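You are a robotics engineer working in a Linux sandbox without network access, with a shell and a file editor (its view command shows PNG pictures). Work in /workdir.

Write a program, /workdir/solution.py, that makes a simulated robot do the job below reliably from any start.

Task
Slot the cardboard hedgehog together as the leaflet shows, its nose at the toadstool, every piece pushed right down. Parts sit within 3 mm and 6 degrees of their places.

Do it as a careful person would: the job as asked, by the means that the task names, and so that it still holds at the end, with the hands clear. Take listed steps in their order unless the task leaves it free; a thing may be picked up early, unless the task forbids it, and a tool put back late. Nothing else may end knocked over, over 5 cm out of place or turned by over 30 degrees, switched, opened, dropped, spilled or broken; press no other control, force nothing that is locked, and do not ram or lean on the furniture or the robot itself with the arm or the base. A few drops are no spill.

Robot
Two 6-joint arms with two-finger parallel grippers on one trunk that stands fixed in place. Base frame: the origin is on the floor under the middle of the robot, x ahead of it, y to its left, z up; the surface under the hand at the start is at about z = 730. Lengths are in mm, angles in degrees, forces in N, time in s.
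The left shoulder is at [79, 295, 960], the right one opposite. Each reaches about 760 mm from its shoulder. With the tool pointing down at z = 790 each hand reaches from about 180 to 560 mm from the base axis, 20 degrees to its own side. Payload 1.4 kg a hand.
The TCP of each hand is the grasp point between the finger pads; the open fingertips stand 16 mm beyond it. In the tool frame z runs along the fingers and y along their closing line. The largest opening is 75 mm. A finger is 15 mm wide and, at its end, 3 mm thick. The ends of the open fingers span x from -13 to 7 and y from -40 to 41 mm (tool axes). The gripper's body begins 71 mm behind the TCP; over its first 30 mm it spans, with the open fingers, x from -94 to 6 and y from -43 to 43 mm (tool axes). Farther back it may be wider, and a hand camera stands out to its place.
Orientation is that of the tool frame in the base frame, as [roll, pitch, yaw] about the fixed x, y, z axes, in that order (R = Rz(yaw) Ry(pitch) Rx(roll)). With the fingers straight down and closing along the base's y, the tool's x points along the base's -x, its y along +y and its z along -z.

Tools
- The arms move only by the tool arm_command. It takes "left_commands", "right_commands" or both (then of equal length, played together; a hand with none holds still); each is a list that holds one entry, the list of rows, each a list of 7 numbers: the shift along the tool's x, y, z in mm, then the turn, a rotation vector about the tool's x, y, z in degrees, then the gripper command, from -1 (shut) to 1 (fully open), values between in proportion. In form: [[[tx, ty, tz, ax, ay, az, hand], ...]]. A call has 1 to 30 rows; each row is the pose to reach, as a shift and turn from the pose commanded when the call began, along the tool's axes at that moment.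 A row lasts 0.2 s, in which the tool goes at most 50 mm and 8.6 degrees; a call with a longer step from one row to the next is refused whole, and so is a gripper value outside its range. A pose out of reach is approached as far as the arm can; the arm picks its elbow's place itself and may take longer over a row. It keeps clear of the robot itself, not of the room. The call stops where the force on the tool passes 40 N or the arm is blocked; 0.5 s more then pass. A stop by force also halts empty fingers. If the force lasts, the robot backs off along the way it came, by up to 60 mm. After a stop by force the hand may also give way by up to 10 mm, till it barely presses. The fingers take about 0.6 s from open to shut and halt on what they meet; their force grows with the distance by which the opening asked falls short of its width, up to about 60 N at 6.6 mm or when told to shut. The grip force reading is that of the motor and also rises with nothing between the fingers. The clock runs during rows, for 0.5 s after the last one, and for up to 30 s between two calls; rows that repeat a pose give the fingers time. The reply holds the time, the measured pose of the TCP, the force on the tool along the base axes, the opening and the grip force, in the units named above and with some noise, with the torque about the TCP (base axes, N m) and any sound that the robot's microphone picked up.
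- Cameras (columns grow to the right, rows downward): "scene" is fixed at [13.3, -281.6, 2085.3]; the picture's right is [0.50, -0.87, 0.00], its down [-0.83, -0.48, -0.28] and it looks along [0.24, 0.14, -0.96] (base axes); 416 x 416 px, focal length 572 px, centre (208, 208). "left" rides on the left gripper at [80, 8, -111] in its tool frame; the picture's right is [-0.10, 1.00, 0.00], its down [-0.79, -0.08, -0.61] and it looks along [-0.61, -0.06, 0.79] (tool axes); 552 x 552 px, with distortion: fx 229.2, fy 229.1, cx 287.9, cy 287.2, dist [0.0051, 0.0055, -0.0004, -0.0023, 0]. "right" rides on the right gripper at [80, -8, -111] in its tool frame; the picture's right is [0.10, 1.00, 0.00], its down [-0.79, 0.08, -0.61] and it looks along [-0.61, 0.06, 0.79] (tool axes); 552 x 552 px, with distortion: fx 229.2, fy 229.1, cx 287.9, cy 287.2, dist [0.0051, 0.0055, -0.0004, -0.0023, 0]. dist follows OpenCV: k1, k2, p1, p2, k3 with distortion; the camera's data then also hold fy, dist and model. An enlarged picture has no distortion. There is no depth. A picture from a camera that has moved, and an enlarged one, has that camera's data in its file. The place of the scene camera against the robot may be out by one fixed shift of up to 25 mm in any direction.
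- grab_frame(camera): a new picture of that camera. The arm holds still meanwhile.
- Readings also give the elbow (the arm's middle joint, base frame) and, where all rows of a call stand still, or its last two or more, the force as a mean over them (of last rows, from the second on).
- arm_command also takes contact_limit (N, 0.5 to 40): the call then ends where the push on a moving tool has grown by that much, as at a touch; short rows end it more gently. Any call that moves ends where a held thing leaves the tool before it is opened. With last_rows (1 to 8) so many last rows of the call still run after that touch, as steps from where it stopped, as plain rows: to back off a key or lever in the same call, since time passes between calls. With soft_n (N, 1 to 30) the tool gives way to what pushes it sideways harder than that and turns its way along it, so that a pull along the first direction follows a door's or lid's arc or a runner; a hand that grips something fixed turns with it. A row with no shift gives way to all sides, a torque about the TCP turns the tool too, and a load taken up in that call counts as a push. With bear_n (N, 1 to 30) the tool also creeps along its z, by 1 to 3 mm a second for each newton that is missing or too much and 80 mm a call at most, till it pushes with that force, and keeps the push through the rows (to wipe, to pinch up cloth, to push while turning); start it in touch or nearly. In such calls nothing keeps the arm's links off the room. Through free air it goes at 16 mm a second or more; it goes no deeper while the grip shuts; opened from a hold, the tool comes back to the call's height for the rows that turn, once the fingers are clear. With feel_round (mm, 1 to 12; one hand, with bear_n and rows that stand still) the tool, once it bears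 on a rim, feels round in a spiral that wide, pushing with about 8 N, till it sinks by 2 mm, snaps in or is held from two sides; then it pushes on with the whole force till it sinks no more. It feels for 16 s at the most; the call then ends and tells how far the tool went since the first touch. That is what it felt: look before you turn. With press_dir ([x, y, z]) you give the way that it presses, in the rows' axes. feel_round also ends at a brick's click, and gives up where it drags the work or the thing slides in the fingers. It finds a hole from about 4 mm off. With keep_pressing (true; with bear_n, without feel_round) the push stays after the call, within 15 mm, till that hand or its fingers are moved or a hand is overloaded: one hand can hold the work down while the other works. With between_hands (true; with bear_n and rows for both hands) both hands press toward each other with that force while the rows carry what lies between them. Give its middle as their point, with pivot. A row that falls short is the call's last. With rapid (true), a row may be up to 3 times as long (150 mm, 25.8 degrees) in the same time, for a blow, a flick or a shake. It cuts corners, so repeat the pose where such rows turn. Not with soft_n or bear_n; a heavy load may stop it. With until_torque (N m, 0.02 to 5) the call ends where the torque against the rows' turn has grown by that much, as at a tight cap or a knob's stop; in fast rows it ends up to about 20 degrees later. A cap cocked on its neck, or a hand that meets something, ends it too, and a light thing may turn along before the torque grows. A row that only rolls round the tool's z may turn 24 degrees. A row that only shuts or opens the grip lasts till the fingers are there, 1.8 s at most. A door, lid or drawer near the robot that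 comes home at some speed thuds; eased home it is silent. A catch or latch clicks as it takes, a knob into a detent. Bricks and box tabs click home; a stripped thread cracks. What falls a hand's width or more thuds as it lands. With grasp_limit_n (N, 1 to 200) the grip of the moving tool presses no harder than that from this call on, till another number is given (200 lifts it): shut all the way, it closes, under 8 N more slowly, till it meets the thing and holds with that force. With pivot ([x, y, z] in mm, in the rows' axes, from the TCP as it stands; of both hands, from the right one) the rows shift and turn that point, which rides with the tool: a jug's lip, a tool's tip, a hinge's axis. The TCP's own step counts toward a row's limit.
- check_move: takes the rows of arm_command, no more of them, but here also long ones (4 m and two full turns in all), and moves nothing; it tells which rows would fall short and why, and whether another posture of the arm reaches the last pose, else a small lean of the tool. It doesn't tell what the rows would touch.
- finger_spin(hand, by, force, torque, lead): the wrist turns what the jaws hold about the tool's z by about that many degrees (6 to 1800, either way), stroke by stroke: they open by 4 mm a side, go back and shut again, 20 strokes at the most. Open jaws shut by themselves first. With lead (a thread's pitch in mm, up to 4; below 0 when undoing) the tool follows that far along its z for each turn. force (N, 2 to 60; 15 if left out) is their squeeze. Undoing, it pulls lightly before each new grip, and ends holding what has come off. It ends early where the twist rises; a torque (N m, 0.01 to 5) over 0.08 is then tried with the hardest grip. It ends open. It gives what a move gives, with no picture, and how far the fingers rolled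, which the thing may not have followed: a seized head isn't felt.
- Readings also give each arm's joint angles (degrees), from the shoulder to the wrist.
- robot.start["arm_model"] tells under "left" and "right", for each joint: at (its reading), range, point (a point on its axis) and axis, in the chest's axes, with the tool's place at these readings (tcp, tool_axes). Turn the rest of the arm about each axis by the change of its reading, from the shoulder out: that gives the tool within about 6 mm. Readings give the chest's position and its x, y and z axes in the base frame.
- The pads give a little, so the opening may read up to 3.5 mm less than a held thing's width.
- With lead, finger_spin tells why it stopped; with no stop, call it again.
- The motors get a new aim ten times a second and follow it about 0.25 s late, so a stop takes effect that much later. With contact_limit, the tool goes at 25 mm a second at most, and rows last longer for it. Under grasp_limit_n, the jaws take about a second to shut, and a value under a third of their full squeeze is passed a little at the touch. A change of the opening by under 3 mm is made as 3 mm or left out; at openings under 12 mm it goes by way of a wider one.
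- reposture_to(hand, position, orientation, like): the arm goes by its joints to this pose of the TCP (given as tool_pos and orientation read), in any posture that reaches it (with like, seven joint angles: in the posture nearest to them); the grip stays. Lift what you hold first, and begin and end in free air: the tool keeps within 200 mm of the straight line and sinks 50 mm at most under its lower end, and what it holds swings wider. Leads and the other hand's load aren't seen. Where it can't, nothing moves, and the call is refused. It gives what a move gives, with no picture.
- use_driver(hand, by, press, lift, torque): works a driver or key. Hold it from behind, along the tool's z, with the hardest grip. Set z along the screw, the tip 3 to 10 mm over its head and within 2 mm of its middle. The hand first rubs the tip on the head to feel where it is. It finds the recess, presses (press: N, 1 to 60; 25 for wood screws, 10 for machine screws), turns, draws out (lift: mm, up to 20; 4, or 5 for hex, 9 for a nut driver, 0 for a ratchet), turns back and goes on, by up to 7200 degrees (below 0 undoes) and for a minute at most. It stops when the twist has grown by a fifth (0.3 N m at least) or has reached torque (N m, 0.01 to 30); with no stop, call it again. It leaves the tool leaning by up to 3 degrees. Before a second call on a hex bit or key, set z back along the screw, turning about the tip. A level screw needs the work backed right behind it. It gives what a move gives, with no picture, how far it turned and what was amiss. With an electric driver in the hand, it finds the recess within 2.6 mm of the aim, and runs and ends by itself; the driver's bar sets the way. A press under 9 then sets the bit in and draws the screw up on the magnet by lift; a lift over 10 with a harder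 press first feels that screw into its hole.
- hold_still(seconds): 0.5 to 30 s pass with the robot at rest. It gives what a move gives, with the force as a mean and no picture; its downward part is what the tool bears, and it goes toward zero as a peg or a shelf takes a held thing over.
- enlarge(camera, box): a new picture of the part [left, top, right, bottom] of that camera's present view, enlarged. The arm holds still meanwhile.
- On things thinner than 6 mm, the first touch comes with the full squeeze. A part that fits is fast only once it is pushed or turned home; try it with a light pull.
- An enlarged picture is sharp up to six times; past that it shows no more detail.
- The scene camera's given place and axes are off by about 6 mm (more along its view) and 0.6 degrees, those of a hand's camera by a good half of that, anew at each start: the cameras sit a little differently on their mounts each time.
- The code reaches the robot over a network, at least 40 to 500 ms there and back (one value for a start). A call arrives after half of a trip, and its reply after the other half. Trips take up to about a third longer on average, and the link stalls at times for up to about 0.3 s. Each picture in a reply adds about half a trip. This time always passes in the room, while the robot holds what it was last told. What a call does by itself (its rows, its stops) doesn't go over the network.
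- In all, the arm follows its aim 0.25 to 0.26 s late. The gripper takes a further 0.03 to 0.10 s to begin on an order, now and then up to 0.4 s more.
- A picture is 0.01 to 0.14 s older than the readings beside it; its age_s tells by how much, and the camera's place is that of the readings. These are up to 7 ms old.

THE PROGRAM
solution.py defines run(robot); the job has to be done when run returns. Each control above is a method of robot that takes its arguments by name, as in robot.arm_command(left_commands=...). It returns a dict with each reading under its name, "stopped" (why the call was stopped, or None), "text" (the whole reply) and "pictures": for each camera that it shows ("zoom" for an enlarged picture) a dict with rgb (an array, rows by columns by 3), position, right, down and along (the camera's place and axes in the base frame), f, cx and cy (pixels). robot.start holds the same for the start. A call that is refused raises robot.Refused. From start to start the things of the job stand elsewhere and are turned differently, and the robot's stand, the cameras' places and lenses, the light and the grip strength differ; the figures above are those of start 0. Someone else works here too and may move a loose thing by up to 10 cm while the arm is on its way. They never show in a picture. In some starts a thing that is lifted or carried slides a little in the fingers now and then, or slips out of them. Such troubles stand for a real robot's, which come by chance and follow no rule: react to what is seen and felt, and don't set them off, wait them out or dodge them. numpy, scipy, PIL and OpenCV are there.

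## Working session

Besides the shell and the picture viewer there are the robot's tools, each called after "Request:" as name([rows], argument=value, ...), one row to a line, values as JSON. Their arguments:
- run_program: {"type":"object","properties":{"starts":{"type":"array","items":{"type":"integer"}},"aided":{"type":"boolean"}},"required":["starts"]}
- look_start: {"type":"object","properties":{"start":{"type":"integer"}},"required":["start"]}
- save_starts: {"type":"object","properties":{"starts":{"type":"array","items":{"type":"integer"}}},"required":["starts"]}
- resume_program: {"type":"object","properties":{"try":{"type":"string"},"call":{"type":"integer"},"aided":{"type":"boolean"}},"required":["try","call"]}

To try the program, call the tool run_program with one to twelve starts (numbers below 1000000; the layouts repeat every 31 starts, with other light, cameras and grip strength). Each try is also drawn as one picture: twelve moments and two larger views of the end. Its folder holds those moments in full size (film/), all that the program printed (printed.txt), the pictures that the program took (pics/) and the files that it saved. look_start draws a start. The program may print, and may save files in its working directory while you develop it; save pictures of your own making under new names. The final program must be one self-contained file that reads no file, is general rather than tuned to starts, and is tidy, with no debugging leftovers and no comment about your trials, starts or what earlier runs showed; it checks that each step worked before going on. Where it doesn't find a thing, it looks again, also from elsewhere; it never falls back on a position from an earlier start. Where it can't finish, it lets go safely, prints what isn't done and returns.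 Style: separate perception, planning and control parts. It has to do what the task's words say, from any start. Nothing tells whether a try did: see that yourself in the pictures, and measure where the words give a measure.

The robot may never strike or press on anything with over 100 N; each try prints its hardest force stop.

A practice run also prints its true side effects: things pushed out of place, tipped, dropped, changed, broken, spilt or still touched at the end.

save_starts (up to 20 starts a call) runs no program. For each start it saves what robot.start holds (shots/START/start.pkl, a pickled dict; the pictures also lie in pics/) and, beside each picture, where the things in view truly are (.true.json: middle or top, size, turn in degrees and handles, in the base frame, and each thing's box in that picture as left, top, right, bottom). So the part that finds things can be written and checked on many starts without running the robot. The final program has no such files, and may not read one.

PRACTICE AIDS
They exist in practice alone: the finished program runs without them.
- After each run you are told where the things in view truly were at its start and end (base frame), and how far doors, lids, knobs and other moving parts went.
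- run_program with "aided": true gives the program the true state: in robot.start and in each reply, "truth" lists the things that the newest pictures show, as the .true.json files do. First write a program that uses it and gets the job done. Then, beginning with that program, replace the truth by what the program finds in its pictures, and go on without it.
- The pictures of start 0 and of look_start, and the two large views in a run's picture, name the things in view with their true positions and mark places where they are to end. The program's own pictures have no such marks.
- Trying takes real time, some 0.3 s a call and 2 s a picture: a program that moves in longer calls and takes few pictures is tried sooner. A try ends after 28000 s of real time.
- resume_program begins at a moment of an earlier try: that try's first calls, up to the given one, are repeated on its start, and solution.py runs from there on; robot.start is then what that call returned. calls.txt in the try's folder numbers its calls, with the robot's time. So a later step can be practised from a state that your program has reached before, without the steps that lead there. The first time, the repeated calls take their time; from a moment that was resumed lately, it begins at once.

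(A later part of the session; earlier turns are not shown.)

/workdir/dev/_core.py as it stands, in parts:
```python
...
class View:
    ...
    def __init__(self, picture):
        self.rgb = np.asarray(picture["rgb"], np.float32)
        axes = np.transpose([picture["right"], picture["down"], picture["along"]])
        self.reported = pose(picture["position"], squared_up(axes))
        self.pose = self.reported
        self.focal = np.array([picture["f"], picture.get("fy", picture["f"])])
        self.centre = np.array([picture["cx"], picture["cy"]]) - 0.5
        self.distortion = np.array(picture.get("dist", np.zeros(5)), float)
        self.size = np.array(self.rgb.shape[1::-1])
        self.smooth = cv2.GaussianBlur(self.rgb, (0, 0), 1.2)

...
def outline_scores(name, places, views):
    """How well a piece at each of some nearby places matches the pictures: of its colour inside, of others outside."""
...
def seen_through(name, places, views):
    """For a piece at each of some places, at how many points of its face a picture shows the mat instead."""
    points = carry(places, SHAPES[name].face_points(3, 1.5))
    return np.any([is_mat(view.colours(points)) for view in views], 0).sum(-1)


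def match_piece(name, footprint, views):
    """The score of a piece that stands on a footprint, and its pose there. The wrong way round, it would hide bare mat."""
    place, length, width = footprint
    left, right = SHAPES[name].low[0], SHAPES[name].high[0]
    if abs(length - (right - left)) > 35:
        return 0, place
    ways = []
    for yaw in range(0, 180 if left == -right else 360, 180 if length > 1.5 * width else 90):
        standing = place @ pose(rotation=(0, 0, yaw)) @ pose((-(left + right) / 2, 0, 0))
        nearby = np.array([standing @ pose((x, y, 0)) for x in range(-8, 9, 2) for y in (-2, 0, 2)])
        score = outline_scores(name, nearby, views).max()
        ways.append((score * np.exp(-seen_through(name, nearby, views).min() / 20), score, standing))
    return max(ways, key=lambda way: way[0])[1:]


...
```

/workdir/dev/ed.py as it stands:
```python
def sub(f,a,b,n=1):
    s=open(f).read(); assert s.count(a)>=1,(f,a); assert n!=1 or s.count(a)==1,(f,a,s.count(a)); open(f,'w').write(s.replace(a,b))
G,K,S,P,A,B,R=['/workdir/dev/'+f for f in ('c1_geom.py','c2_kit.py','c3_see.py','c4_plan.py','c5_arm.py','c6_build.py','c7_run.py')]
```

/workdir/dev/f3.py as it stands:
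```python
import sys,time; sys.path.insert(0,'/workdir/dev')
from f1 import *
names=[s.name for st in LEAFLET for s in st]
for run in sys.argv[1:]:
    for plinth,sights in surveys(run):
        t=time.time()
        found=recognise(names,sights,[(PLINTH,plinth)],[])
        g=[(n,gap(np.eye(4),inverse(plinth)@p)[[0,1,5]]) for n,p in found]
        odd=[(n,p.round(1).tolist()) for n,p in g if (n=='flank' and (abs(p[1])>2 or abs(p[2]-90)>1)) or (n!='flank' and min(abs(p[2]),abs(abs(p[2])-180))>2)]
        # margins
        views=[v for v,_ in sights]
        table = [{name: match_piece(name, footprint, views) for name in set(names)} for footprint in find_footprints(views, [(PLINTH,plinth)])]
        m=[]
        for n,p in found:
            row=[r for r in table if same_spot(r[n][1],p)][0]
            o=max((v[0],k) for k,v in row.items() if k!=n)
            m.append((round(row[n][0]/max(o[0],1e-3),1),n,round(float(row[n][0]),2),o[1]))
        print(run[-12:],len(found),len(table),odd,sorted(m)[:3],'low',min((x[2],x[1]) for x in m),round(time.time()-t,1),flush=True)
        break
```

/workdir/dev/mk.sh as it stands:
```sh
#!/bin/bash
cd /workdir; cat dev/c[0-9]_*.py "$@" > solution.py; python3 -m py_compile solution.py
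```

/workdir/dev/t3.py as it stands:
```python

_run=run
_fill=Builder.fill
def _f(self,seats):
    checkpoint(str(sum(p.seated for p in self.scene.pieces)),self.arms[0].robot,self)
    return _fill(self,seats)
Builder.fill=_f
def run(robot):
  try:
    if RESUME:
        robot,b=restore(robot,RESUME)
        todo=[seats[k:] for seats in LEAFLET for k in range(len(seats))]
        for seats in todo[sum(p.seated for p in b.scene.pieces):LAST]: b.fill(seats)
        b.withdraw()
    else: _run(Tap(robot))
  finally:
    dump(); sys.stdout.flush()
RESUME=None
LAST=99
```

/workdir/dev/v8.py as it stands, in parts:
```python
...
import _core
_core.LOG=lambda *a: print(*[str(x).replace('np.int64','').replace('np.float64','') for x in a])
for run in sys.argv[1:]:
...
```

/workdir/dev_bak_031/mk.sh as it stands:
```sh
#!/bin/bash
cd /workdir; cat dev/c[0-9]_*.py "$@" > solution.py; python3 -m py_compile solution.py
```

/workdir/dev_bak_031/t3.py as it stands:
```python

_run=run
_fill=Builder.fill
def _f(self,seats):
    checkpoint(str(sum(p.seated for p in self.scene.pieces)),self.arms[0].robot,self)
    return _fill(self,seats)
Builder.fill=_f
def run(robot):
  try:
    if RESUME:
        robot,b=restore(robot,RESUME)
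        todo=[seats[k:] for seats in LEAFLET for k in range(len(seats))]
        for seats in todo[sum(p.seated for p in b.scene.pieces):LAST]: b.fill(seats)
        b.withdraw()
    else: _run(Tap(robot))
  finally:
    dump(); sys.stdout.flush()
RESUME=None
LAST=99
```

```bash
cd /workdir/dev && python3 - <<'E'
from ed import *
sub(S,'''        score = outline_scores(name, nearby, views).max()
        ways.append((score * np.exp(-seen_through(name, nearby, views).min() / 20), score, standing))
''','''        scores = outline_scores(name, nearby, views)
        if left != -right:  # The footprint of a lopsided piece misses its middle.
            standing = nearby[scores.argmax() // 3 * 3 + 1]
        ways.append((scores.max() * np.exp(-seen_through(name, nearby, views).min() / 20), scores.max(), standing))
''')
E
cd /workdir; python3 dev/f3.py runs/033_start30[1-5] runs/032_start110 runs/032_start201 runs/032_start93 | sed 's/np.float64//g;s/np.float32//g' | cut -c1-120; cat dev/c5_arm.py
```

```text
033_start301 16 16 [] [((1.1), 'toadstool', 0.39, 'nose'), ((1.8), 'yellow rib', 0.7, 'leg arch'), ((1.8), 'yellow rib',
033_start302 16 16 [] [((0.9), 'toadstool', 0.35, 'nose'), ((1.7), 'yellow rib', 0.73, 'leg arch'), ((2.1), 'ears', 0.71
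033_start303 16 16 [] [((1.1), 'toadstool', 0.4, 'nose'), ((1.5), 'yellow rib', 0.69, 'leg arch'), ((1.5), 'yellow rib',
033_start304 16 16 [] [((1.0), 'toadstool', 0.37, 'nose'), ((1.7), 'red rib', 0.72, 'brown rib'), ((1.7), 'yellow rib', 
033_start305 16 16 [] [((0.9), 'toadstool', 0.3, 'nose'), ((1.4), 'yellow rib', 0.71, 'leg arch'), ((1.7), 'orange rib',
032_start110 16 16 [] [((0.8), 'toadstool', 0.29, 'nose'), ((1.4), 'yellow rib', 0.62, 'leg arch'), ((1.5), 'orange rib'
032_start201 16 16 [] [((1.0), 'toadstool', 0.34, 'nose'), ((1.2), 'yellow rib', 0.65, 'leg arch'), ((1.8), 'red rib', 0
/032_start93 16 16 [] [((1.3), 'toadstool', 0.35, 'nose'), ((1.5), 'yellow rib', 0.59, 'leg arch'), ((1.7), 'orange rib'

# ======================================================================================
# Control: one arm
# ======================================================================================


class Trouble(Exception):
    """A step did not work."""


class Calibration:
    """Where an arm's camera truly is in the kit frame at given motor angles. The unknowns are the
    joints' offsets, the camera's seat and the kit's place; every located picture refines them."""
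    SPREAD = np.array([2.5] * 6 + [4, 4, 4, 0.5, 0.5, 0.5, 25, 25, 8, 0.2, 0.2, 4])

    def __init__(self, chain, seat, kit):
        self.chain, self.nominal_seat, self.nominal_kit = chain, seat, kit
        self.sightings = []
        self.values, self.covariance = np.zeros(18), np.diag(self.SPREAD ** 2)
        self.offsets, self.seat, self.kit = self.unpacked(self.values)

    def unpacked(self, values):
        return values[:6], nudged(self.nominal_seat, values[6:12]), nudged(self.nominal_kit, values[12:])

    def camera(self, joints):
        return inverse(self.kit) @ self.chain.links(joints + self.offsets)[0] @ self.seat

    def joints(self, camera, near, limits):
        """The motor angles that put the camera at a pose, and by how much they miss it."""
        joints, miss = self.chain.solve(self.kit @ camera @ inverse(self.seat), near + self.offsets, limits + self.offsets[:, None])
        return joints - self.offsets, miss

    def model(self, values, postures):
        offsets, seat, kit = self.unpacked(values)
        return inverse(kit) @ self.chain.links(postures + offsets)[0] @ seat

    def learn(self, joints, camera):
        """Refits the model, and lets the camera's seat take up what is left over at this posture."""
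        self.sightings = [s for s in self.sightings if np.abs(s[0] - joints).max() > 6][-19:] + [(joints, camera)]
        postures, cameras = map(np.array, zip(*self.sightings))
        self.values, _, self.covariance = robust_fit(
            lambda values: (gap(self.model(values, postures), cameras) * [1, 1, 1, 5, 5, 5]).ravel(),
            18, 2.0, self.SPREAD, self.values, rounds=3)
        self.offsets, self.seat, self.kit = self.unpacked(self.values)
        self.seat = self.seat @ inverse(self.camera(joints)) @ camera

    def doubt(self, joints):
        """By how many mm what the camera sees at this posture may be out of place."""
        postures = np.array([self.sightings[-1][0], joints])
        back = np.linalg.inv(self.model(self.values, postures))
        spots = np.array([carry(back @ self.model(self.values + error, postures), [(0, -130, 270)])
                          for error in np.linalg.cholesky(self.covariance).T])
        return 3 + 1.5 * np.linalg.norm(spots[:, 1] - spots[:, 0])


class Arm:
    """Moves an arm's hand to poses in the kit frame, and takes its pictures."""
    STIFFNESS = np.radians([80, 80, 80, 10, 10, 10]) * 1000
    FRICTION = np.array([0.17, 0.2, 0.1, 0.1, 0.15, 0.15])
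    PLAY = 0.1
    STRAIGHT_ELBOW = 22.0

    def __init__(self, robot, side, kit):
        self.robot, self.side = robot, side
        self.chain = Chain(robot.start, side)
        self.limits = self.chain.limits + [2, -2]
        self.limits[2, 0] = self.STRAIGHT_ELBOW
        self.heading, self.bias, self.slack = np.zeros(6), np.zeros(6), 0.0
        self.note(robot.start)
        self.aim, self.width = self.joints, self.opening
        self.lens = View(robot.start["pictures"][side])
        self.mount = inverse(self.tool) @ self.lens.reported
        self.outward = 1 if side == "left" else -1
        self.parking = np.array([-5.0 * self.outward, 0, 105, 60, 90, 0])
        self.calibration = Calibration(self.chain, self.mount, kit)
        self.fingers = inverse(self.mount)

    def note(self, reply):
        """Takes in the readings; those of the tool's pose are finer than those of the joints."""
        rotation = Rotation.from_euler("xyz", reply[self.side + "_orientation"], degrees=True).as_matrix()
        self.tool = pose(reply[self.side + "_tool_pos"], rotation)
        rough = np.array(reply[self.side + "_joint angles"])[self.chain.used]
        self.joints = self.chain.solve(self.tool, rough, self.chain.limits + [-5, 5])[0]
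        self.joints[0] += self.slack
        self.opening = reply[self.side + "_opening"]
        self.force = reply[self.side + "_wrist_force"]

    def hand_at(self, joints):
        return self.calibration.camera(joints) @ self.fingers

    @property
    def hand(self):
        return self.hand_at(self.joints)

    def posture(self, hands, near=None):
        """The joint angles for hand poses, and how well they keep from the limits (negative: out of reach).
        A nearly straight elbow counts most, because the hand then follows the motors poorly."""
        if near is None:
            towards = (self.calibration.kit @ hands)[..., :3, 3] - self.chain.points[0]
            near = np.tile([0.0, 40, 80, 45, 90, 0], hands.shape[:-2] + (1,))
            near[..., 0] = -np.degrees(np.arctan2(towards[..., 1], towards[..., 0]))
        joints, miss = self.calibration.joints(hands @ inverse(self.fingers), near, self.limits)
        unsure = 2 * self.calibration.offsets
        above = (joints - self.limits[:, 0] + np.minimum(unsure, 0)) * (1, 1, 0.3, 1, 1, 1)
        below = self.limits[:, 1] - joints - np.maximum(unsure, 0)
        return joints, np.maximum(np.minimum(above, below).min(-1), 0) - miss

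    def balls(self, joints):
        """Spheres that cover the arm in the base frame: centres and radii."""
        tool, _, points = self.chain.links(joints)
        shoulder, elbow, wrist = (points[..., k, None, :] for k in (1, 2, 3))
        shares = np.linspace(0.2, 1, 5)[:, None]
        hand = carry(tool, [(-44, 0, -165), (-44, 0, -100), (65, 0, -120), (-18, 0, -38), (0, 0, 0)])
        centres = np.concatenate([shoulder + shares * (elbow - shoulder), elbow + shares * (wrist - elbow), hand], -2)
        return centres, np.array([45] * 10 + [50, 68, 48, 45, 20])

    def play(self, aims, widths=None):
        """Sends the motors through postures, one for each row, with the fingers at the widths."""
        widths = np.broadcast_to(np.minimum(self.width if widths is None else widths, 75), len(aims))
        for first in range(0, len(aims), 30):
            part, openings = np.array(aims[first:first + 30]), widths[first:first + 30]
            steps = inverse(self.chain.links(self.aim)[0]) @ self.chain.links(part)[0]
            rows = np.c_[steps[:, :3, 3], turn_of(steps[:, :3, :3]), openings / 37.5 - 1]
            try:
                reply = self.robot.arm_command(**{self.side + "_commands": [rows.tolist()]})
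            except self.robot.Refused as reason:
                raise Trouble(f"a move of the {self.side} arm was refused: {reason}") from reason
            self.note(reply)
            self.aim, self.width = part[-1], openings[-1]
            LOG('     J', self.side[0], len(part), self.joints.round(1), (self.aim - self.joints).round(1), np.round(self.force))
            if reply["stopped"] or np.abs(self.aim - self.joints).max() > 9:
                LOG('STOPPED', reply["stopped"], (self.aim - self.joints).round(1))
                self.aim = self.joints
                raise Trouble(f"the {self.side} arm was held up ({reply['stopped'] or 'it lags behind its aim'})")

    def follow(self, postures, width=None, bends=None, rest=1):
        """Goes through postures, each aimed a little beyond to overcome the joints' friction.
        What a move without load falls short is added to the aims that follow."""
        aims = []
        for step, posture in zip(np.diff([self.joints, *postures], axis=0), postures):
            self.heading = np.clip(self.heading + 16 * step, -1, 1)
            self.slack = np.clip(self.slack - step[0], -self.PLAY, self.PLAY)
            aims.append(posture + self.bias + self.heading * self.FRICTION)
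        aims = list(np.array(aims) + (0 if bends is None else bends))
        self.play(self.within_row_limits(aims) + aims[-1:] * rest, width)
        if bends is None:
            if np.abs(self.aim - self.bias - self.joints).max() > 1:
                self.play([self.aim] * 3)
            self.bias = np.clip(0.9 * self.bias + 0.4 * np.clip(postures[-1] - self.joints, -0.6, 0.6), -1.5, 1.5)

    def within_row_limits(self, aims):
        rows, last = [], self.aim
        for aim in aims:
            step = gap(*self.chain.links(np.array([last, aim]))[0])
            count = int(max(np.linalg.norm(step[:3]) / 42, np.linalg.norm(step[3:]) / 7.5)) + 1
            rows += [last + (aim - last) * k / count for k in range(1, count + 1)]
            last = aim
        return rows

    def trace(self, hands, forces=None, point=None, width=None, rest=1):
        """Takes the hand through poses. It pushes with the forces, through a point fixed to the hand."""
        hands = np.array(hands)
        postures, ease = self.posture(hands, self.joints)
        if ease.min() < -3:
            raise Trouble(f"the {self.side} arm can't reach far enough")
        bends = None
        if forces is not None:
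            to_base = self.calibration.kit[:3, :3].T
            forces, levers = np.array(forces, float) @ to_base, hands[:, :3, :3] @ point @ to_base
            wrenches = np.c_[np.degrees(forces), np.cross(levers, forces)]
            bends = (wrenches[:, None] @ self.chain.forward(postures)[1])[:, 0] / self.STIFFNESS
        self.follow(postures, width, bends, rest)

    def move(self, goal, pace=25.0, width=None, rest=1):
        """Moves the hand in a straight line, by 'pace' mm a row."""
        start = self.hand
        step = gap(start, goal)
        count = int(max(np.linalg.norm(step[:3]) / pace, np.linalg.norm(step[3:]) / 6)) + 1
        self.trace([between(start, goal, k / count) for k in range(1, count + 1)], width=width, rest=rest)

    def travel(self, path, width=None):
        """Runs along a planned route, slowly at both ends."""
        steps = gap(*(self.hand_at(part) for part in (path[:-1], path[1:])))
        length = np.r_[0, np.cumsum(np.maximum(np.linalg.norm(steps[:, :3], axis=1), 5 * np.linalg.norm(steps[:, 3:], axis=1)) + 1e-6)]
        shares = np.linspace(0, 1, int(length[-1] / 22) + 3)[1:]
        marks = length[-1] * (shares - 0.7 * np.sin(2 * np.pi * shares) / (2 * np.pi))
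        self.follow(np.stack([np.interp(marks, length, column) for column in path.T], 1), width)

    def grip(self, width):
        self.play([self.aim] * 5, width)

    def pinch(self):
        """Shuts the fingers in stages, so that the arm has time to centre itself on the card."""
        self.play([self.aim] * 8, [15, 11.5, 8, 4.5, 0, 0, 0, 0])

    @property
    def holds_card(self):
        return self.width == 0 and 2.5 < self.opening < 6.5

    def shift_frame(self, origin):
        """Starts the calibration afresh, in a kit frame that stands at the pose 'origin' in the present one."""
        self.calibration = Calibration(self.chain, self.mount, self.calibration.kit @ origin)

    def picture(self, focus=None):
        """A picture, enlarged on the points 'focus' if given, with the camera's pose as the calibration has it."""
        if focus is None:
            view = View(self.robot.grab_frame(camera=self.side)["pictures"][self.side])
        else:
            pixels = np.clip(self.lens.project(focus, self.calibration.camera(self.joints))[0], 0, self.lens.size)
            half = np.clip(np.ptp(pixels, axis=0).max() / 2 + 12, 46, 170)
            middle = np.clip((pixels.min(0) + pixels.max(0)) / 2, half, self.lens.size - half)
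            view = View(self.robot.enlarge(camera=self.side, box=np.r_[middle - half, middle + half].tolist())["pictures"]["zoom"])
        view.pose = self.calibration.camera(self.joints)
        return view
```

```bash
cd /workdir && cp -r dev dev_bak_033 && dev/mk.sh dev/h.py dev/t3.py; df -h /workdir | tail -1; du -sh runs
```

```text
/dev/vda        252G   22G   61G  26% /
19G	runs
```

Request:
run_program(starts=[405,406,407,408,409,411,413,414,416,421,424,432])

```text
start 405: the program ran to its end; ended at 746 s after 589 calls; force stops 0; side effects: none; picture: runs/034_start405/film.png
truly, at the start (base frame, mm): leg arch middle [550.0, 210.0, 778.0], turned -90.0 degrees; leg arch middle [550.0, -410.0, 778.0], turned -90.0 degrees; hedgehog flank middle [400.0, -93.0, 773.0], turned -90.0 degrees; hedgehog flank middle [345.0, -93.0, 773.0], turned -90.0 degrees; yellow spiny rib middle [550.0, 120.0, 777.0], turned -90.0 degrees; orange spiny rib middle [550.0, 75.0, 781.0], turned -90.0 degrees; red spiny rib middle [385.0, 165.0, 785.0], turned -90.0 degrees; brown spiny rib middle [385.0, 75.0, 788.0], turned -90.0 degrees; brown spiny rib middle [385.0, -365.0, 788.0], turned -90.0 degrees; red spiny rib middle [385.0, -275.0, 785.0], turned -90.0 degrees; orange spiny rib middle [550.0, -320.0, 781.0], turned -90.0 degrees; yellow spiny rib middle [385.0, -320.0, 777.0], turned -90.0 degrees; ear piece middle [550.0, 165.0, 775.0], turned -90.0 degrees; nose piece middle [550.0, -275.0, 767.0], turned -90.0 degrees; card apple middle [385.0, -410.0, 783.0], turned 0.0 degrees; card toadstool middle [385.0, 210.0, 776.0], turned 0.0 degrees
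truly, at the end (base frame, mm): leg arch middle [524.0, -53.0, 785.0], turned -90.0 degrees; leg arch middle [524.0, -168.0, 785.0], turned -90.0 degrees; hedgehog flank middle [513.0, -92.0, 813.0], turned -90.0 degrees; hedgehog flank middle [535.0, -92.0, 813.0], turned -90.0 degrees; yellow spiny rib middle [524.0, -42.0, 832.0], turned -90.0 degrees; orange spiny rib middle [524.0, -65.0, 836.0], turned -90.0 degrees; red spiny rib middle [524.0, -88.0, 840.0], turned -90.0 degrees; brown spiny rib middle [524.0, -111.0, 844.0], turned -90.0 degrees; brown spiny rib middle [524.0, -134.0, 844.0], turned -90.0 degrees; red spiny rib middle [524.0, -157.0, 840.0], turned -90.0 degrees; orange spiny rib middle [524.0, -180.0, 836.0], turned -90.0 degrees; yellow spiny rib middle [524.0, -203.0, 832.0], turned -90.0 degrees; ear piece middle [525.0, -19.0, 833.0], turned -90.0 degrees; nose piece middle [525.0, 24.0, 814.0], turned -90.0 degrees; card apple middle [524.0, -123.0, 885.0], turned 90.0 degrees; card toadstool middle [477.0, 13.0, 783.0], turned -90.0 degrees
The hedgehog is complete.

start 406: the program ran to its end; ended at 1002 s after 575 calls; force stops 0; side effects: none; picture: runs/034_start406/film.png
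truly, at the start (base frame, mm): leg arch middle [550.0, 310.0, 778.0], turned -90.0 degrees; leg arch middle [550.0, -310.0, 778.0], turned -90.0 degrees; hedgehog flank middle [400.0, 7.0, 773.0], turned -90.0 degrees; hedgehog flank middle [345.0, 7.0, 773.0], turned -90.0 degrees; yellow spiny rib middle [550.0, 220.0, 777.0], turned -90.0 degrees; orange spiny rib middle [550.0, 175.0, 781.0], turned -90.0 degrees; red spiny rib middle [385.0, 265.0, 785.0], turned -90.0 degrees; brown spiny rib middle [385.0, 175.0, 788.0], turned -90.0 degrees; brown spiny rib middle [385.0, -265.0, 788.0], turned -90.0 degrees; red spiny rib middle [385.0, -175.0, 785.0], turned -90.0 degrees; orange spiny rib middle [550.0, -220.0, 781.0], turned -90.0 degrees; yellow spiny rib middle [385.0, -220.0, 777.0], turned -90.0 degrees; ear piece middle [550.0, 265.0, 775.0], turned -90.0 degrees; nose piece middle [550.0, -175.0, 767.0], turned -90.0 degrees; card apple middle [385.0, -310.0, 783.0], turned 0.0 degrees; card toadstool middle [385.0, 310.0, 776.0], turned 0.0 degrees
truly, at the end (base frame, mm): leg arch middle [524.0, 46.0, 785.0], turned -90.0 degrees; leg arch middle [524.0, -69.0, 785.0], turned -90.0 degrees; hedgehog flank middle [513.0, 7.0, 813.0], turned -90.0 degrees; hedgehog flank middle [535.0, 8.0, 813.0], turned -90.0 degrees; yellow spiny rib middle [523.0, 58.0, 832.0], turned -90.0 degrees; orange spiny rib middle [523.0, 35.0, 836.0], turned -89.0 degrees; red spiny rib middle [524.0, 12.0, 840.0], turned -90.0 degrees; brown spiny rib middle [524.0, -11.0, 844.0], turned -90.0 degrees; brown spiny rib middle [524.0, -34.0, 844.0], turned -90.0 degrees; red spiny rib middle [524.0, -57.0, 840.0], turned -90.0 degrees; orange spiny rib middle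 [524.0, -80.0, 836.0], turned -90.0 degrees; yellow spiny rib middle [524.0, -103.0, 832.0], turned -90.0 degrees; ear piece middle [523.0, 81.0, 833.0], turned -90.0 degrees; nose piece middle [523.0, 125.0, 814.0], turned -90.0 degrees; card apple middle [523.0, -22.0, 885.0], turned 90.0 degrees; card toadstool middle [477.0, 112.0, 783.0], turned -90.0 degrees
The hedgehog is complete.

start 407: the program ran to its end; ended at 918 s after 602 calls; force stops 0; side effects: none; picture: runs/034_start407/film.png
truly, at the start (base frame, mm): leg arch middle [450.0, 260.0, 778.0], turned -90.0 degrees; leg arch middle [450.0, -360.0, 778.0], turned -90.0 degrees; hedgehog flank middle [300.0, -43.0, 773.0], turned -90.0 degrees; hedgehog flank middle [245.0, -43.0, 773.0], turned -90.0 degrees; yellow spiny rib middle [450.0, 170.0, 777.0], turned -90.0 degrees; orange spiny rib middle [450.0, 125.0, 781.0], turned -90.0 degrees; red spiny rib middle [285.0, 215.0, 785.0], turned -90.0 degrees; brown spiny rib middle [285.0, 125.0, 788.0], turned -90.0 degrees; brown spiny rib middle [285.0, -315.0, 788.0], turned -90.0 degrees; red spiny rib middle [285.0, -225.0, 785.0], turned -90.0 degrees; orange spiny rib middle [450.0, -270.0, 781.0], turned -90.0 degrees; yellow spiny rib middle [285.0, -270.0, 777.0], turned -90.0 degrees; ear piece middle [450.0, 215.0, 775.0], turned -90.0 degrees; nose piece middle [450.0, -225.0, 767.0], turned -90.0 degrees; card apple middle [285.0, -360.0, 783.0], turned 0.0 degrees; card toadstool middle [285.0, 260.0, 776.0], turned 0.0 degrees
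truly, at the end (base frame, mm): leg arch middle [425.0, -4.0, 785.0], turned -90.0 degrees; leg arch middle [425.0, -119.0, 785.0], turned -90.0 degrees; hedgehog flank middle [413.0, -43.0, 813.0], turned -90.0 degrees; hedgehog flank middle [435.0, -43.0, 813.0], turned -90.0 degrees; yellow spiny rib middle [424.0, 8.0, 832.0], turned -90.0 degrees; orange spiny rib middle [424.0, -15.0, 836.0], turned -90.0 degrees; red spiny rib middle [424.0, -39.0, 840.0], turned -90.0 degrees; brown spiny rib middle [424.0, -61.0, 844.0], turned -90.0 degrees; brown spiny rib middle [424.0, -85.0, 844.0], turned -90.0 degrees; red spiny rib middle [424.0, -108.0, 840.0], turned -90.0 degrees; orange spiny rib middle [424.0, -131.0, 836.0], turned -90.0 degrees; yellow spiny rib middle [424.0, -154.0, 832.0], turned -90.0 degrees; ear piece middle [424.0, 30.0, 833.0], turned -90.0 degrees; nose piece middle [425.0, 74.0, 814.0], turned -90.0 degrees; card apple middle [424.0, -73.0, 885.0], turned 90.0 degrees; card toadstool middle [378.0, 62.0, 783.0], turned -90.0 degrees
The hedgehog is complete.

start 408: the program ran to its end; ended at 409 s after 245 calls; force stops 0; side effects: none; picture: runs/034_start408/film.png
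truly, at the start (base frame, mm): leg arch middle [500.0, 260.0, 778.0], turned -90.0 degrees; leg arch middle [500.0, -360.0, 778.0], turned -90.0 degrees; hedgehog flank middle [350.0, -43.0, 773.0], turned -90.0 degrees; hedgehog flank middle [295.0, -43.0, 773.0], turned -90.0 degrees; yellow spiny rib middle [500.0, 170.0, 777.0], turned -90.0 degrees; orange spiny rib middle [500.0, 125.0, 781.0], turned -90.0 degrees; red spiny rib middle [335.0, 215.0, 785.0], turned -90.0 degrees; brown spiny rib middle [335.0, 125.0, 788.0], turned -90.0 degrees; brown spiny rib middle [335.0, -315.0, 788.0], turned -90.0 degrees; red spiny rib middle [335.0, -225.0, 785.0], turned -90.0 degrees; orange spiny rib middle [500.0, -270.0, 781.0], turned -90.0 degrees; yellow spiny rib middle [335.0, -270.0, 777.0], turned -90.0 degrees; ear piece middle [500.0, 215.0, 775.0], turned -90.0 degrees; nose piece middle [500.0, -225.0, 767.0], turned -90.0 degrees; card apple middle [335.0, -360.0, 783.0], turned 0.0 degrees; card toadstool middle [335.0, 260.0, 776.0], turned 0.0 degrees
truly, at the end (base frame, mm): leg arch middle [475.0, -3.0, 785.0], turned -90.0 degrees; leg arch middle [475.0, -118.0, 785.0], turned -90.0 degrees; hedgehog flank middle [486.0, -42.0, 813.0], turned -90.0 degrees; hedgehog flank middle [464.0, -42.0, 813.0], turned -90.0 degrees; yellow spiny rib middle [500.0, 170.0, 777.0], turned -90.0 degrees; orange spiny rib middle [500.0, 125.0, 781.0], turned -90.0 degrees; red spiny rib middle [335.0, 215.0, 785.0], turned -90.0 degrees; brown spiny rib middle [475.0, -61.0, 844.0], turned -90.0 degrees; brown spiny rib middle [335.0, -315.0, 788.0], turned -90.0 degrees; red spiny rib middle [335.0, -225.0, 785.0], turned -90.0 degrees; orange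 spiny rib middle [500.0, -270.0, 781.0], turned -90.0 degrees; yellow spiny rib middle [335.0, -270.0, 777.0], turned -90.0 degrees; ear piece middle [500.0, 215.0, 775.0], turned -90.0 degrees; nose piece middle [500.0, -225.0, 767.0], turned -90.0 degrees; card apple middle [335.0, -360.0, 783.0], turned 0.0 degrees; card toadstool middle [335.0, 260.0, 776.0], turned 0.0 degrees
Stopped, because no brown rib stands on the mat.
Not fitted: brown rib, red rib, red rib, orange rib, orange rib, yellow rib, yellow rib, nose, ears, toadstool, apple

start 409: the program ran to its end; ended at 933 s after 604 calls; force stops 0; side effects: none; picture: runs/034_start409/film.png
truly, at the start (base frame, mm): leg arch middle [450.0, 260.0, 778.0], turned -90.0 degrees; leg arch middle [450.0, -360.0, 778.0], turned -90.0 degrees; hedgehog flank middle [300.0, -43.0, 773.0], turned -90.0 degrees; hedgehog flank middle [245.0, -43.0, 773.0], turned -90.0 degrees; yellow spiny rib middle [450.0, 170.0, 777.0], turned -90.0 degrees; orange spiny rib middle [450.0, 125.0, 781.0], turned -90.0 degrees; red spiny rib middle [285.0, 215.0, 785.0], turned -90.0 degrees; brown spiny rib middle [285.0, 125.0, 788.0], turned -90.0 degrees; brown spiny rib middle [285.0, -315.0, 788.0], turned -90.0 degrees; red spiny rib middle [285.0, -225.0, 785.0], turned -90.0 degrees; orange spiny rib middle [450.0, -270.0, 781.0], turned -90.0 degrees; yellow spiny rib middle [285.0, -270.0, 777.0], turned -90.0 degrees; ear piece middle [450.0, 215.0, 775.0], turned -90.0 degrees; nose piece middle [450.0, -225.0, 767.0], turned -90.0 degrees; card apple middle [285.0, -360.0, 783.0], turned 0.0 degrees; card toadstool middle [285.0, 260.0, 776.0], turned 0.0 degrees
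truly, at the end (base frame, mm): leg arch middle [424.0, -4.0, 785.0], turned -90.0 degrees; leg arch middle [424.0, -119.0, 785.0], turned -90.0 degrees; hedgehog flank middle [413.0, -43.0, 813.0], turned -90.0 degrees; hedgehog flank middle [435.0, -43.0, 813.0], turned -90.0 degrees; yellow spiny rib middle [423.0, 8.0, 832.0], turned -89.0 degrees; orange spiny rib middle [424.0, -16.0, 836.0], turned -90.0 degrees; red spiny rib middle [424.0, -39.0, 840.0], turned -90.0 degrees; brown spiny rib middle [424.0, -62.0, 844.0], turned -90.0 degrees; brown spiny rib middle [425.0, -85.0, 844.0], turned -90.0 degrees; red spiny rib middle [424.0, -108.0, 840.0], turned -90.0 degrees; orange spiny rib middle [424.0, -130.0, 836.0], turned -90.0 degrees; yellow spiny rib middle [425.0, -153.0, 832.0], turned -90.0 degrees; ear piece middle [423.0, 31.0, 833.0], turned -90.0 degrees; nose piece middle [423.0, 74.0, 814.0], turned -89.0 degrees; card apple middle [425.0, -73.0, 885.0], turned 90.0 degrees; card toadstool middle [378.0, 62.0, 783.0], turned -90.0 degrees
The hedgehog is complete.

start 411: the program ran to its end; ended at 891 s after 606 calls; force stops 0; side effects: none; picture: runs/034_start411/film.png
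truly, at the start (base frame, mm): leg arch middle [500.0, 310.0, 778.0], turned -90.0 degrees; leg arch middle [500.0, -310.0, 778.0], turned -90.0 degrees; hedgehog flank middle [350.0, 7.0, 773.0], turned -90.0 degrees; hedgehog flank middle [295.0, 7.0, 773.0], turned -90.0 degrees; yellow spiny rib middle [500.0, 220.0, 777.0], turned -90.0 degrees; orange spiny rib middle [500.0, 175.0, 781.0], turned -90.0 degrees; red spiny rib middle [335.0, 265.0, 785.0], turned -90.0 degrees; brown spiny rib middle [335.0, 175.0, 788.0], turned -90.0 degrees; brown spiny rib middle [335.0, -265.0, 788.0], turned -90.0 degrees; red spiny rib middle [335.0, -175.0, 785.0], turned -90.0 degrees; orange spiny rib middle [500.0, -220.0, 781.0], turned -90.0 degrees; yellow spiny rib middle [335.0, -220.0, 777.0], turned -90.0 degrees; ear piece middle [500.0, 265.0, 775.0], turned -90.0 degrees; nose piece middle [500.0, -175.0, 767.0], turned -90.0 degrees; card apple middle [335.0, -310.0, 783.0], turned 0.0 degrees; card toadstool middle [335.0, 310.0, 776.0], turned 0.0 degrees
truly, at the end (base frame, mm): leg arch middle [475.0, 46.0, 785.0], turned -90.0 degrees; leg arch middle [475.0, -69.0, 785.0], turned -90.0 degrees; hedgehog flank middle [464.0, 7.0, 813.0], turned -90.0 degrees; hedgehog flank middle [486.0, 7.0, 813.0], turned -90.0 degrees; yellow spiny rib middle [475.0, 58.0, 832.0], turned -90.0 degrees; orange spiny rib middle [475.0, 35.0, 836.0], turned -90.0 degrees; red spiny rib middle [475.0, 12.0, 840.0], turned -90.0 degrees; brown spiny rib middle [475.0, -11.0, 844.0], turned -90.0 degrees; brown spiny rib middle [475.0, -34.0, 844.0], turned -90.0 degrees; red spiny rib middle [474.0, -57.0, 840.0], turned -90.0 degrees; orange spiny rib middle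 [474.0, -80.0, 836.0], turned -90.0 degrees; yellow spiny rib middle [474.0, -103.0, 832.0], turned -90.0 degrees; ear piece middle [476.0, 81.0, 833.0], turned -90.0 degrees; nose piece middle [476.0, 124.0, 814.0], turned -90.0 degrees; card apple middle [475.0, -23.0, 885.0], turned 91.0 degrees; card toadstool middle [428.0, 112.0, 783.0], turned -90.0 degrees
The hedgehog is complete.

start 413: the program ran to its end; ended at 1020 s after 578 calls; force stops 0; side effects: none; picture: runs/034_start413/film.png
truly, at the start (base frame, mm): leg arch middle [500.0, 310.0, 778.0], turned -90.0 degrees; leg arch middle [500.0, -310.0, 778.0], turned -90.0 degrees; hedgehog flank middle [350.0, 7.0, 773.0], turned -90.0 degrees; hedgehog flank middle [295.0, 7.0, 773.0], turned -90.0 degrees; yellow spiny rib middle [500.0, 220.0, 777.0], turned -90.0 degrees; orange spiny rib middle [500.0, 175.0, 781.0], turned -90.0 degrees; red spiny rib middle [335.0, 265.0, 785.0], turned -90.0 degrees; brown spiny rib middle [335.0, 175.0, 788.0], turned -90.0 degrees; brown spiny rib middle [335.0, -265.0, 788.0], turned -90.0 degrees; red spiny rib middle [335.0, -175.0, 785.0], turned -90.0 degrees; orange spiny rib middle [500.0, -220.0, 781.0], turned -90.0 degrees; yellow spiny rib middle [335.0, -220.0, 777.0], turned -90.0 degrees; ear piece middle [500.0, 265.0, 775.0], turned -90.0 degrees; nose piece middle [500.0, -175.0, 767.0], turned -90.0 degrees; card apple middle [335.0, -310.0, 783.0], turned 0.0 degrees; card toadstool middle [335.0, 310.0, 776.0], turned 0.0 degrees
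truly, at the end (base frame, mm): leg arch middle [474.0, 47.0, 785.0], turned -90.0 degrees; leg arch middle [474.0, -68.0, 785.0], turned -90.0 degrees; hedgehog flank middle [463.0, 7.0, 813.0], turned -90.0 degrees; hedgehog flank middle [485.0, 8.0, 813.0], turned -90.0 degrees; yellow spiny rib middle [474.0, 58.0, 832.0], turned -90.0 degrees; orange spiny rib middle [474.0, 35.0, 836.0], turned -90.0 degrees; red spiny rib middle [474.0, 12.0, 840.0], turned -90.0 degrees; brown spiny rib middle [475.0, -11.0, 844.0], turned -90.0 degrees; brown spiny rib middle [475.0, -34.0, 844.0], turned -90.0 degrees; red spiny rib middle [474.0, -57.0, 840.0], turned -90.0 degrees; orange spiny rib middle [474.0, -80.0, 836.0], turned -90.0 degrees; yellow spiny rib middle [474.0, -103.0, 832.0], turned -90.0 degrees; ear piece middle [474.0, 81.0, 833.0], turned -90.0 degrees; nose piece middle [474.0, 124.0, 814.0], turned -90.0 degrees; card apple middle [475.0, -22.0, 885.0], turned 90.0 degrees; card toadstool middle [428.0, 113.0, 783.0], turned -90.0 degrees
The hedgehog is complete.

start 414: the program ran to its end; ended at 863 s after 572 calls; force stops 0; side effects: none; picture: runs/034_start414/film.png
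truly, at the start (base frame, mm): leg arch middle [500.0, 160.0, 778.0], turned -90.0 degrees; leg arch middle [500.0, -460.0, 778.0], turned -90.0 degrees; hedgehog flank middle [350.0, -143.0, 773.0], turned -90.0 degrees; hedgehog flank middle [295.0, -143.0, 773.0], turned -90.0 degrees; yellow spiny rib middle [500.0, 70.0, 777.0], turned -90.0 degrees; orange spiny rib middle [500.0, 25.0, 781.0], turned -90.0 degrees; red spiny rib middle [335.0, 115.0, 785.0], turned -90.0 degrees; brown spiny rib middle [335.0, 25.0, 788.0], turned -90.0 degrees; brown spiny rib middle [335.0, -415.0, 788.0], turned -90.0 degrees; red spiny rib middle [335.0, -325.0, 785.0], turned -90.0 degrees; orange spiny rib middle [500.0, -370.0, 781.0], turned -90.0 degrees; yellow spiny rib middle [335.0, -370.0, 777.0], turned -90.0 degrees; ear piece middle [500.0, 115.0, 775.0], turned -90.0 degrees; nose piece middle [500.0, -325.0, 767.0], turned -90.0 degrees; card apple middle [335.0, -460.0, 783.0], turned 0.0 degrees; card toadstool middle [335.0, 160.0, 776.0], turned 0.0 degrees
truly, at the end (base frame, mm): leg arch middle [474.0, -103.0, 785.0], turned -90.0 degrees; leg arch middle [475.0, -218.0, 785.0], turned -90.0 degrees; hedgehog flank middle [463.0, -142.0, 813.0], turned -90.0 degrees; hedgehog flank middle [485.0, -142.0, 813.0], turned -90.0 degrees; yellow spiny rib middle [474.0, -92.0, 832.0], turned -90.0 degrees; orange spiny rib middle [474.0, -115.0, 836.0], turned -90.0 degrees; red spiny rib middle [474.0, -138.0, 840.0], turned -90.0 degrees; brown spiny rib middle [474.0, -161.0, 844.0], turned -90.0 degrees; brown spiny rib middle [474.0, -184.0, 844.0], turned -90.0 degrees; red spiny rib middle [474.0, -207.0, 840.0], turned -90.0 degrees;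 orange spiny rib middle [474.0, -230.0, 836.0], turned -90.0 degrees; yellow spiny rib middle [474.0, -253.0, 832.0], turned -89.0 degrees; ear piece middle [474.0, -69.0, 833.0], turned -90.0 degrees; nose piece middle [474.0, -26.0, 814.0], turned -90.0 degrees; card apple middle [474.0, -172.0, 885.0], turned -90.0 degrees; card toadstool middle [427.0, -37.0, 783.0], turned -90.0 degrees
The hedgehog is complete.

start 416: the program ran to its end; ended at 917 s after 593 calls; force stops 0; side effects: none; picture: runs/034_start416/film.png
truly, at the start (base frame, mm): leg arch middle [550.0, 260.0, 778.0], turned -90.0 degrees; leg arch middle [550.0, -360.0, 778.0], turned -90.0 degrees; hedgehog flank middle [400.0, -43.0, 773.0], turned -90.0 degrees; hedgehog flank middle [345.0, -43.0, 773.0], turned -90.0 degrees; yellow spiny rib middle [550.0, 170.0, 777.0], turned -90.0 degrees; orange spiny rib middle [550.0, 125.0, 781.0], turned -90.0 degrees; red spiny rib middle [385.0, 215.0, 785.0], turned -90.0 degrees; brown spiny rib middle [385.0, 125.0, 788.0], turned -90.0 degrees; brown spiny rib middle [385.0, -315.0, 788.0], turned -90.0 degrees; red spiny rib middle [385.0, -225.0, 785.0], turned -90.0 degrees; orange spiny rib middle [550.0, -270.0, 781.0], turned -90.0 degrees; yellow spiny rib middle [385.0, -270.0, 777.0], turned -90.0 degrees; ear piece middle [550.0, 215.0, 775.0], turned -90.0 degrees; nose piece middle [550.0, -225.0, 767.0], turned -90.0 degrees; card apple middle [385.0, -360.0, 783.0], turned 0.0 degrees; card toadstool middle [385.0, 260.0, 776.0], turned 0.0 degrees
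truly, at the end (base frame, mm): leg arch middle [523.0, -3.0, 785.0], turned -90.0 degrees; leg arch middle [524.0, -118.0, 785.0], turned -90.0 degrees; hedgehog flank middle [512.0, -42.0, 813.0], turned -90.0 degrees; hedgehog flank middle [534.0, -42.0, 813.0], turned -90.0 degrees; yellow spiny rib middle [523.0, 9.0, 832.0], turned -89.0 degrees; orange spiny rib middle [523.0, -14.0, 836.0], turned -90.0 degrees; red spiny rib middle [523.0, -37.0, 840.0], turned -90.0 degrees; brown spiny rib middle [523.0, -60.0, 844.0], turned -89.0 degrees; brown spiny rib middle [523.0, -84.0, 844.0], turned -90.0 degrees; red spiny rib middle [523.0, -106.0, 840.0], turned -90.0 degrees; orange spiny rib middle [523.0, -129.0, 836.0], turned -90.0 degrees; yellow spiny rib middle [523.0, -152.0, 832.0], turned -90.0 degrees; ear piece middle [523.0, 31.0, 833.0], turned -89.0 degrees; nose piece middle [523.0, 75.0, 814.0], turned -90.0 degrees; card apple middle [523.0, -72.0, 885.0], turned 91.0 degrees; card toadstool middle [476.0, 63.0, 783.0], turned -90.0 degrees
The hedgehog is complete.

start 421: the program ran to its end; ended at 806 s after 618 calls; force stops 0; side effects: none; picture: runs/034_start421/film.png
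truly, at the start (base frame, mm): leg arch middle [550.0, 210.0, 778.0], turned -90.0 degrees; leg arch middle [550.0, -410.0, 778.0], turned -90.0 degrees; hedgehog flank middle [400.0, -93.0, 773.0], turned -90.0 degrees; hedgehog flank middle [345.0, -93.0, 773.0], turned -90.0 degrees; yellow spiny rib middle [550.0, 120.0, 777.0], turned -90.0 degrees; orange spiny rib middle [550.0, 75.0, 781.0], turned -90.0 degrees; red spiny rib middle [385.0, 165.0, 785.0], turned -90.0 degrees; brown spiny rib middle [385.0, 75.0, 788.0], turned -90.0 degrees; brown spiny rib middle [385.0, -365.0, 788.0], turned -90.0 degrees; red spiny rib middle [385.0, -275.0, 785.0], turned -90.0 degrees; orange spiny rib middle [550.0, -320.0, 781.0], turned -90.0 degrees; yellow spiny rib middle [385.0, -320.0, 777.0], turned -90.0 degrees; ear piece middle [550.0, 165.0, 775.0], turned -90.0 degrees; nose piece middle [550.0, -275.0, 767.0], turned -90.0 degrees; card apple middle [385.0, -410.0, 783.0], turned 0.0 degrees; card toadstool middle [385.0, 210.0, 776.0], turned 0.0 degrees
truly, at the end (base frame, mm): leg arch middle [524.0, -53.0, 785.0], turned -90.0 degrees; leg arch middle [525.0, -168.0, 785.0], turned -90.0 degrees; hedgehog flank middle [513.0, -92.0, 813.0], turned -90.0 degrees; hedgehog flank middle [535.0, -92.0, 813.0], turned -90.0 degrees; yellow spiny rib middle [524.0, -41.0, 832.0], turned -89.0 degrees; orange spiny rib middle [524.0, -64.0, 836.0], turned -90.0 degrees; red spiny rib middle [524.0, -87.0, 840.0], turned -89.0 degrees; brown spiny rib middle [524.0, -110.0, 844.0], turned -89.0 degrees; brown spiny rib middle [524.0, -133.0, 844.0], turned -89.0 degrees; red spiny rib middle [525.0, -156.0, 840.0], turned -90.0 degrees; orange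 spiny rib middle [525.0, -179.0, 836.0], turned -90.0 degrees; yellow spiny rib middle [525.0, -202.0, 832.0], turned -90.0 degrees; ear piece middle [524.0, -18.0, 833.0], turned -90.0 degrees; nose piece middle [523.0, 25.0, 814.0], turned -90.0 degrees; card apple middle [524.0, -122.0, 885.0], turned 91.0 degrees; card toadstool middle [477.0, 13.0, 783.0], turned -90.0 degrees
The hedgehog is complete.

start 424: the program ran to its end; ended at 817 s after 600 calls; force stops 0; side effects: none; picture: runs/034_start424/film.png
truly, at the start (base frame, mm): leg arch middle [500.0, 310.0, 778.0], turned -90.0 degrees; leg arch middle [500.0, -310.0, 778.0], turned -90.0 degrees; hedgehog flank middle [350.0, 7.0, 773.0], turned -90.0 degrees; hedgehog flank middle [295.0, 7.0, 773.0], turned -90.0 degrees; yellow spiny rib middle [500.0, 220.0, 777.0], turned -90.0 degrees; orange spiny rib middle [500.0, 175.0, 781.0], turned -90.0 degrees; red spiny rib middle [335.0, 265.0, 785.0], turned -90.0 degrees; brown spiny rib middle [335.0, 175.0, 788.0], turned -90.0 degrees; brown spiny rib middle [335.0, -265.0, 788.0], turned -90.0 degrees; red spiny rib middle [335.0, -175.0, 785.0], turned -90.0 degrees; orange spiny rib middle [500.0, -220.0, 781.0], turned -90.0 degrees; yellow spiny rib middle [335.0, -220.0, 777.0], turned -90.0 degrees; ear piece middle [500.0, 265.0, 775.0], turned -90.0 degrees; nose piece middle [500.0, -175.0, 767.0], turned -90.0 degrees; card apple middle [335.0, -310.0, 783.0], turned 0.0 degrees; card toadstool middle [335.0, 310.0, 776.0], turned 0.0 degrees
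truly, at the end (base frame, mm): leg arch middle [474.0, 46.0, 785.0], turned -90.0 degrees; leg arch middle [475.0, -69.0, 785.0], turned -90.0 degrees; hedgehog flank middle [464.0, 7.0, 813.0], turned -90.0 degrees; hedgehog flank middle [486.0, 7.0, 813.0], turned -90.0 degrees; yellow spiny rib middle [474.0, 57.0, 832.0], turned -90.0 degrees; orange spiny rib middle [474.0, 34.0, 836.0], turned -90.0 degrees; red spiny rib middle [474.0, 11.0, 840.0], turned -90.0 degrees; brown spiny rib middle [475.0, -12.0, 844.0], turned -90.0 degrees; brown spiny rib middle [475.0, -35.0, 844.0], turned -90.0 degrees; red spiny rib middle [475.0, -58.0, 840.0], turned -90.0 degrees; orange spiny rib middle [475.0, -81.0, 836.0], turned -90.0 degrees; yellow spiny rib middle [475.0, -104.0, 832.0], turned -90.0 degrees; ear piece middle [474.0, 80.0, 833.0], turned -90.0 degrees; nose piece middle [474.0, 124.0, 814.0], turned -90.0 degrees; card apple middle [474.0, -23.0, 885.0], turned 90.0 degrees; card toadstool middle [428.0, 112.0, 783.0], turned -90.0 degrees
The hedgehog is complete.

start 432: the program ran to its end; ended at 804 s after 584 calls; force stops 0; side effects: none; picture: runs/034_start432/film.png
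truly, at the start (base frame, mm): leg arch middle [500.0, 260.0, 778.0], turned -90.0 degrees; leg arch middle [500.0, -360.0, 778.0], turned -90.0 degrees; hedgehog flank middle [350.0, -43.0, 773.0], turned -90.0 degrees; hedgehog flank middle [295.0, -43.0, 773.0], turned -90.0 degrees; yellow spiny rib middle [500.0, 170.0, 777.0], turned -90.0 degrees; orange spiny rib middle [500.0, 125.0, 781.0], turned -90.0 degrees; red spiny rib middle [335.0, 215.0, 785.0], turned -90.0 degrees; brown spiny rib middle [335.0, 125.0, 788.0], turned -90.0 degrees; brown spiny rib middle [335.0, -315.0, 788.0], turned -90.0 degrees; red spiny rib middle [335.0, -225.0, 785.0], turned -90.0 degrees; orange spiny rib middle [500.0, -270.0, 781.0], turned -90.0 degrees; yellow spiny rib middle [335.0, -270.0, 777.0], turned -90.0 degrees; ear piece middle [500.0, 215.0, 775.0], turned -90.0 degrees; nose piece middle [500.0, -225.0, 767.0], turned -90.0 degrees; card apple middle [335.0, -360.0, 783.0], turned 0.0 degrees; card toadstool middle [335.0, 260.0, 776.0], turned 0.0 degrees
truly, at the end (base frame, mm): leg arch middle [474.0, -4.0, 785.0], turned -90.0 degrees; leg arch middle [474.0, -119.0, 785.0], turned -90.0 degrees; hedgehog flank middle [485.0, -43.0, 813.0], turned -90.0 degrees; hedgehog flank middle [463.0, -43.0, 813.0], turned -90.0 degrees; yellow spiny rib middle [474.0, 8.0, 832.0], turned -90.0 degrees; orange spiny rib middle [474.0, -15.0, 836.0], turned -90.0 degrees; red spiny rib middle [474.0, -38.0, 840.0], turned -90.0 degrees; brown spiny rib middle [474.0, -61.0, 844.0], turned -90.0 degrees; brown spiny rib middle [474.0, -84.0, 844.0], turned -90.0 degrees; red spiny rib middle [474.0, -107.0, 840.0], turned -90.0 degrees; orange spiny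 rib middle [474.0, -130.0, 836.0], turned -90.0 degrees; yellow spiny rib middle [474.0, -153.0, 832.0], turned -90.0 degrees; ear piece middle [475.0, 31.0, 833.0], turned -90.0 degrees; nose piece middle [475.0, 74.0, 814.0], turned -90.0 degrees; card apple middle [474.0, -72.0, 885.0], turned 90.0 degrees; card toadstool middle [428.0, 62.0, 783.0], turned -90.0 degrees
The hedgehog is complete.
```

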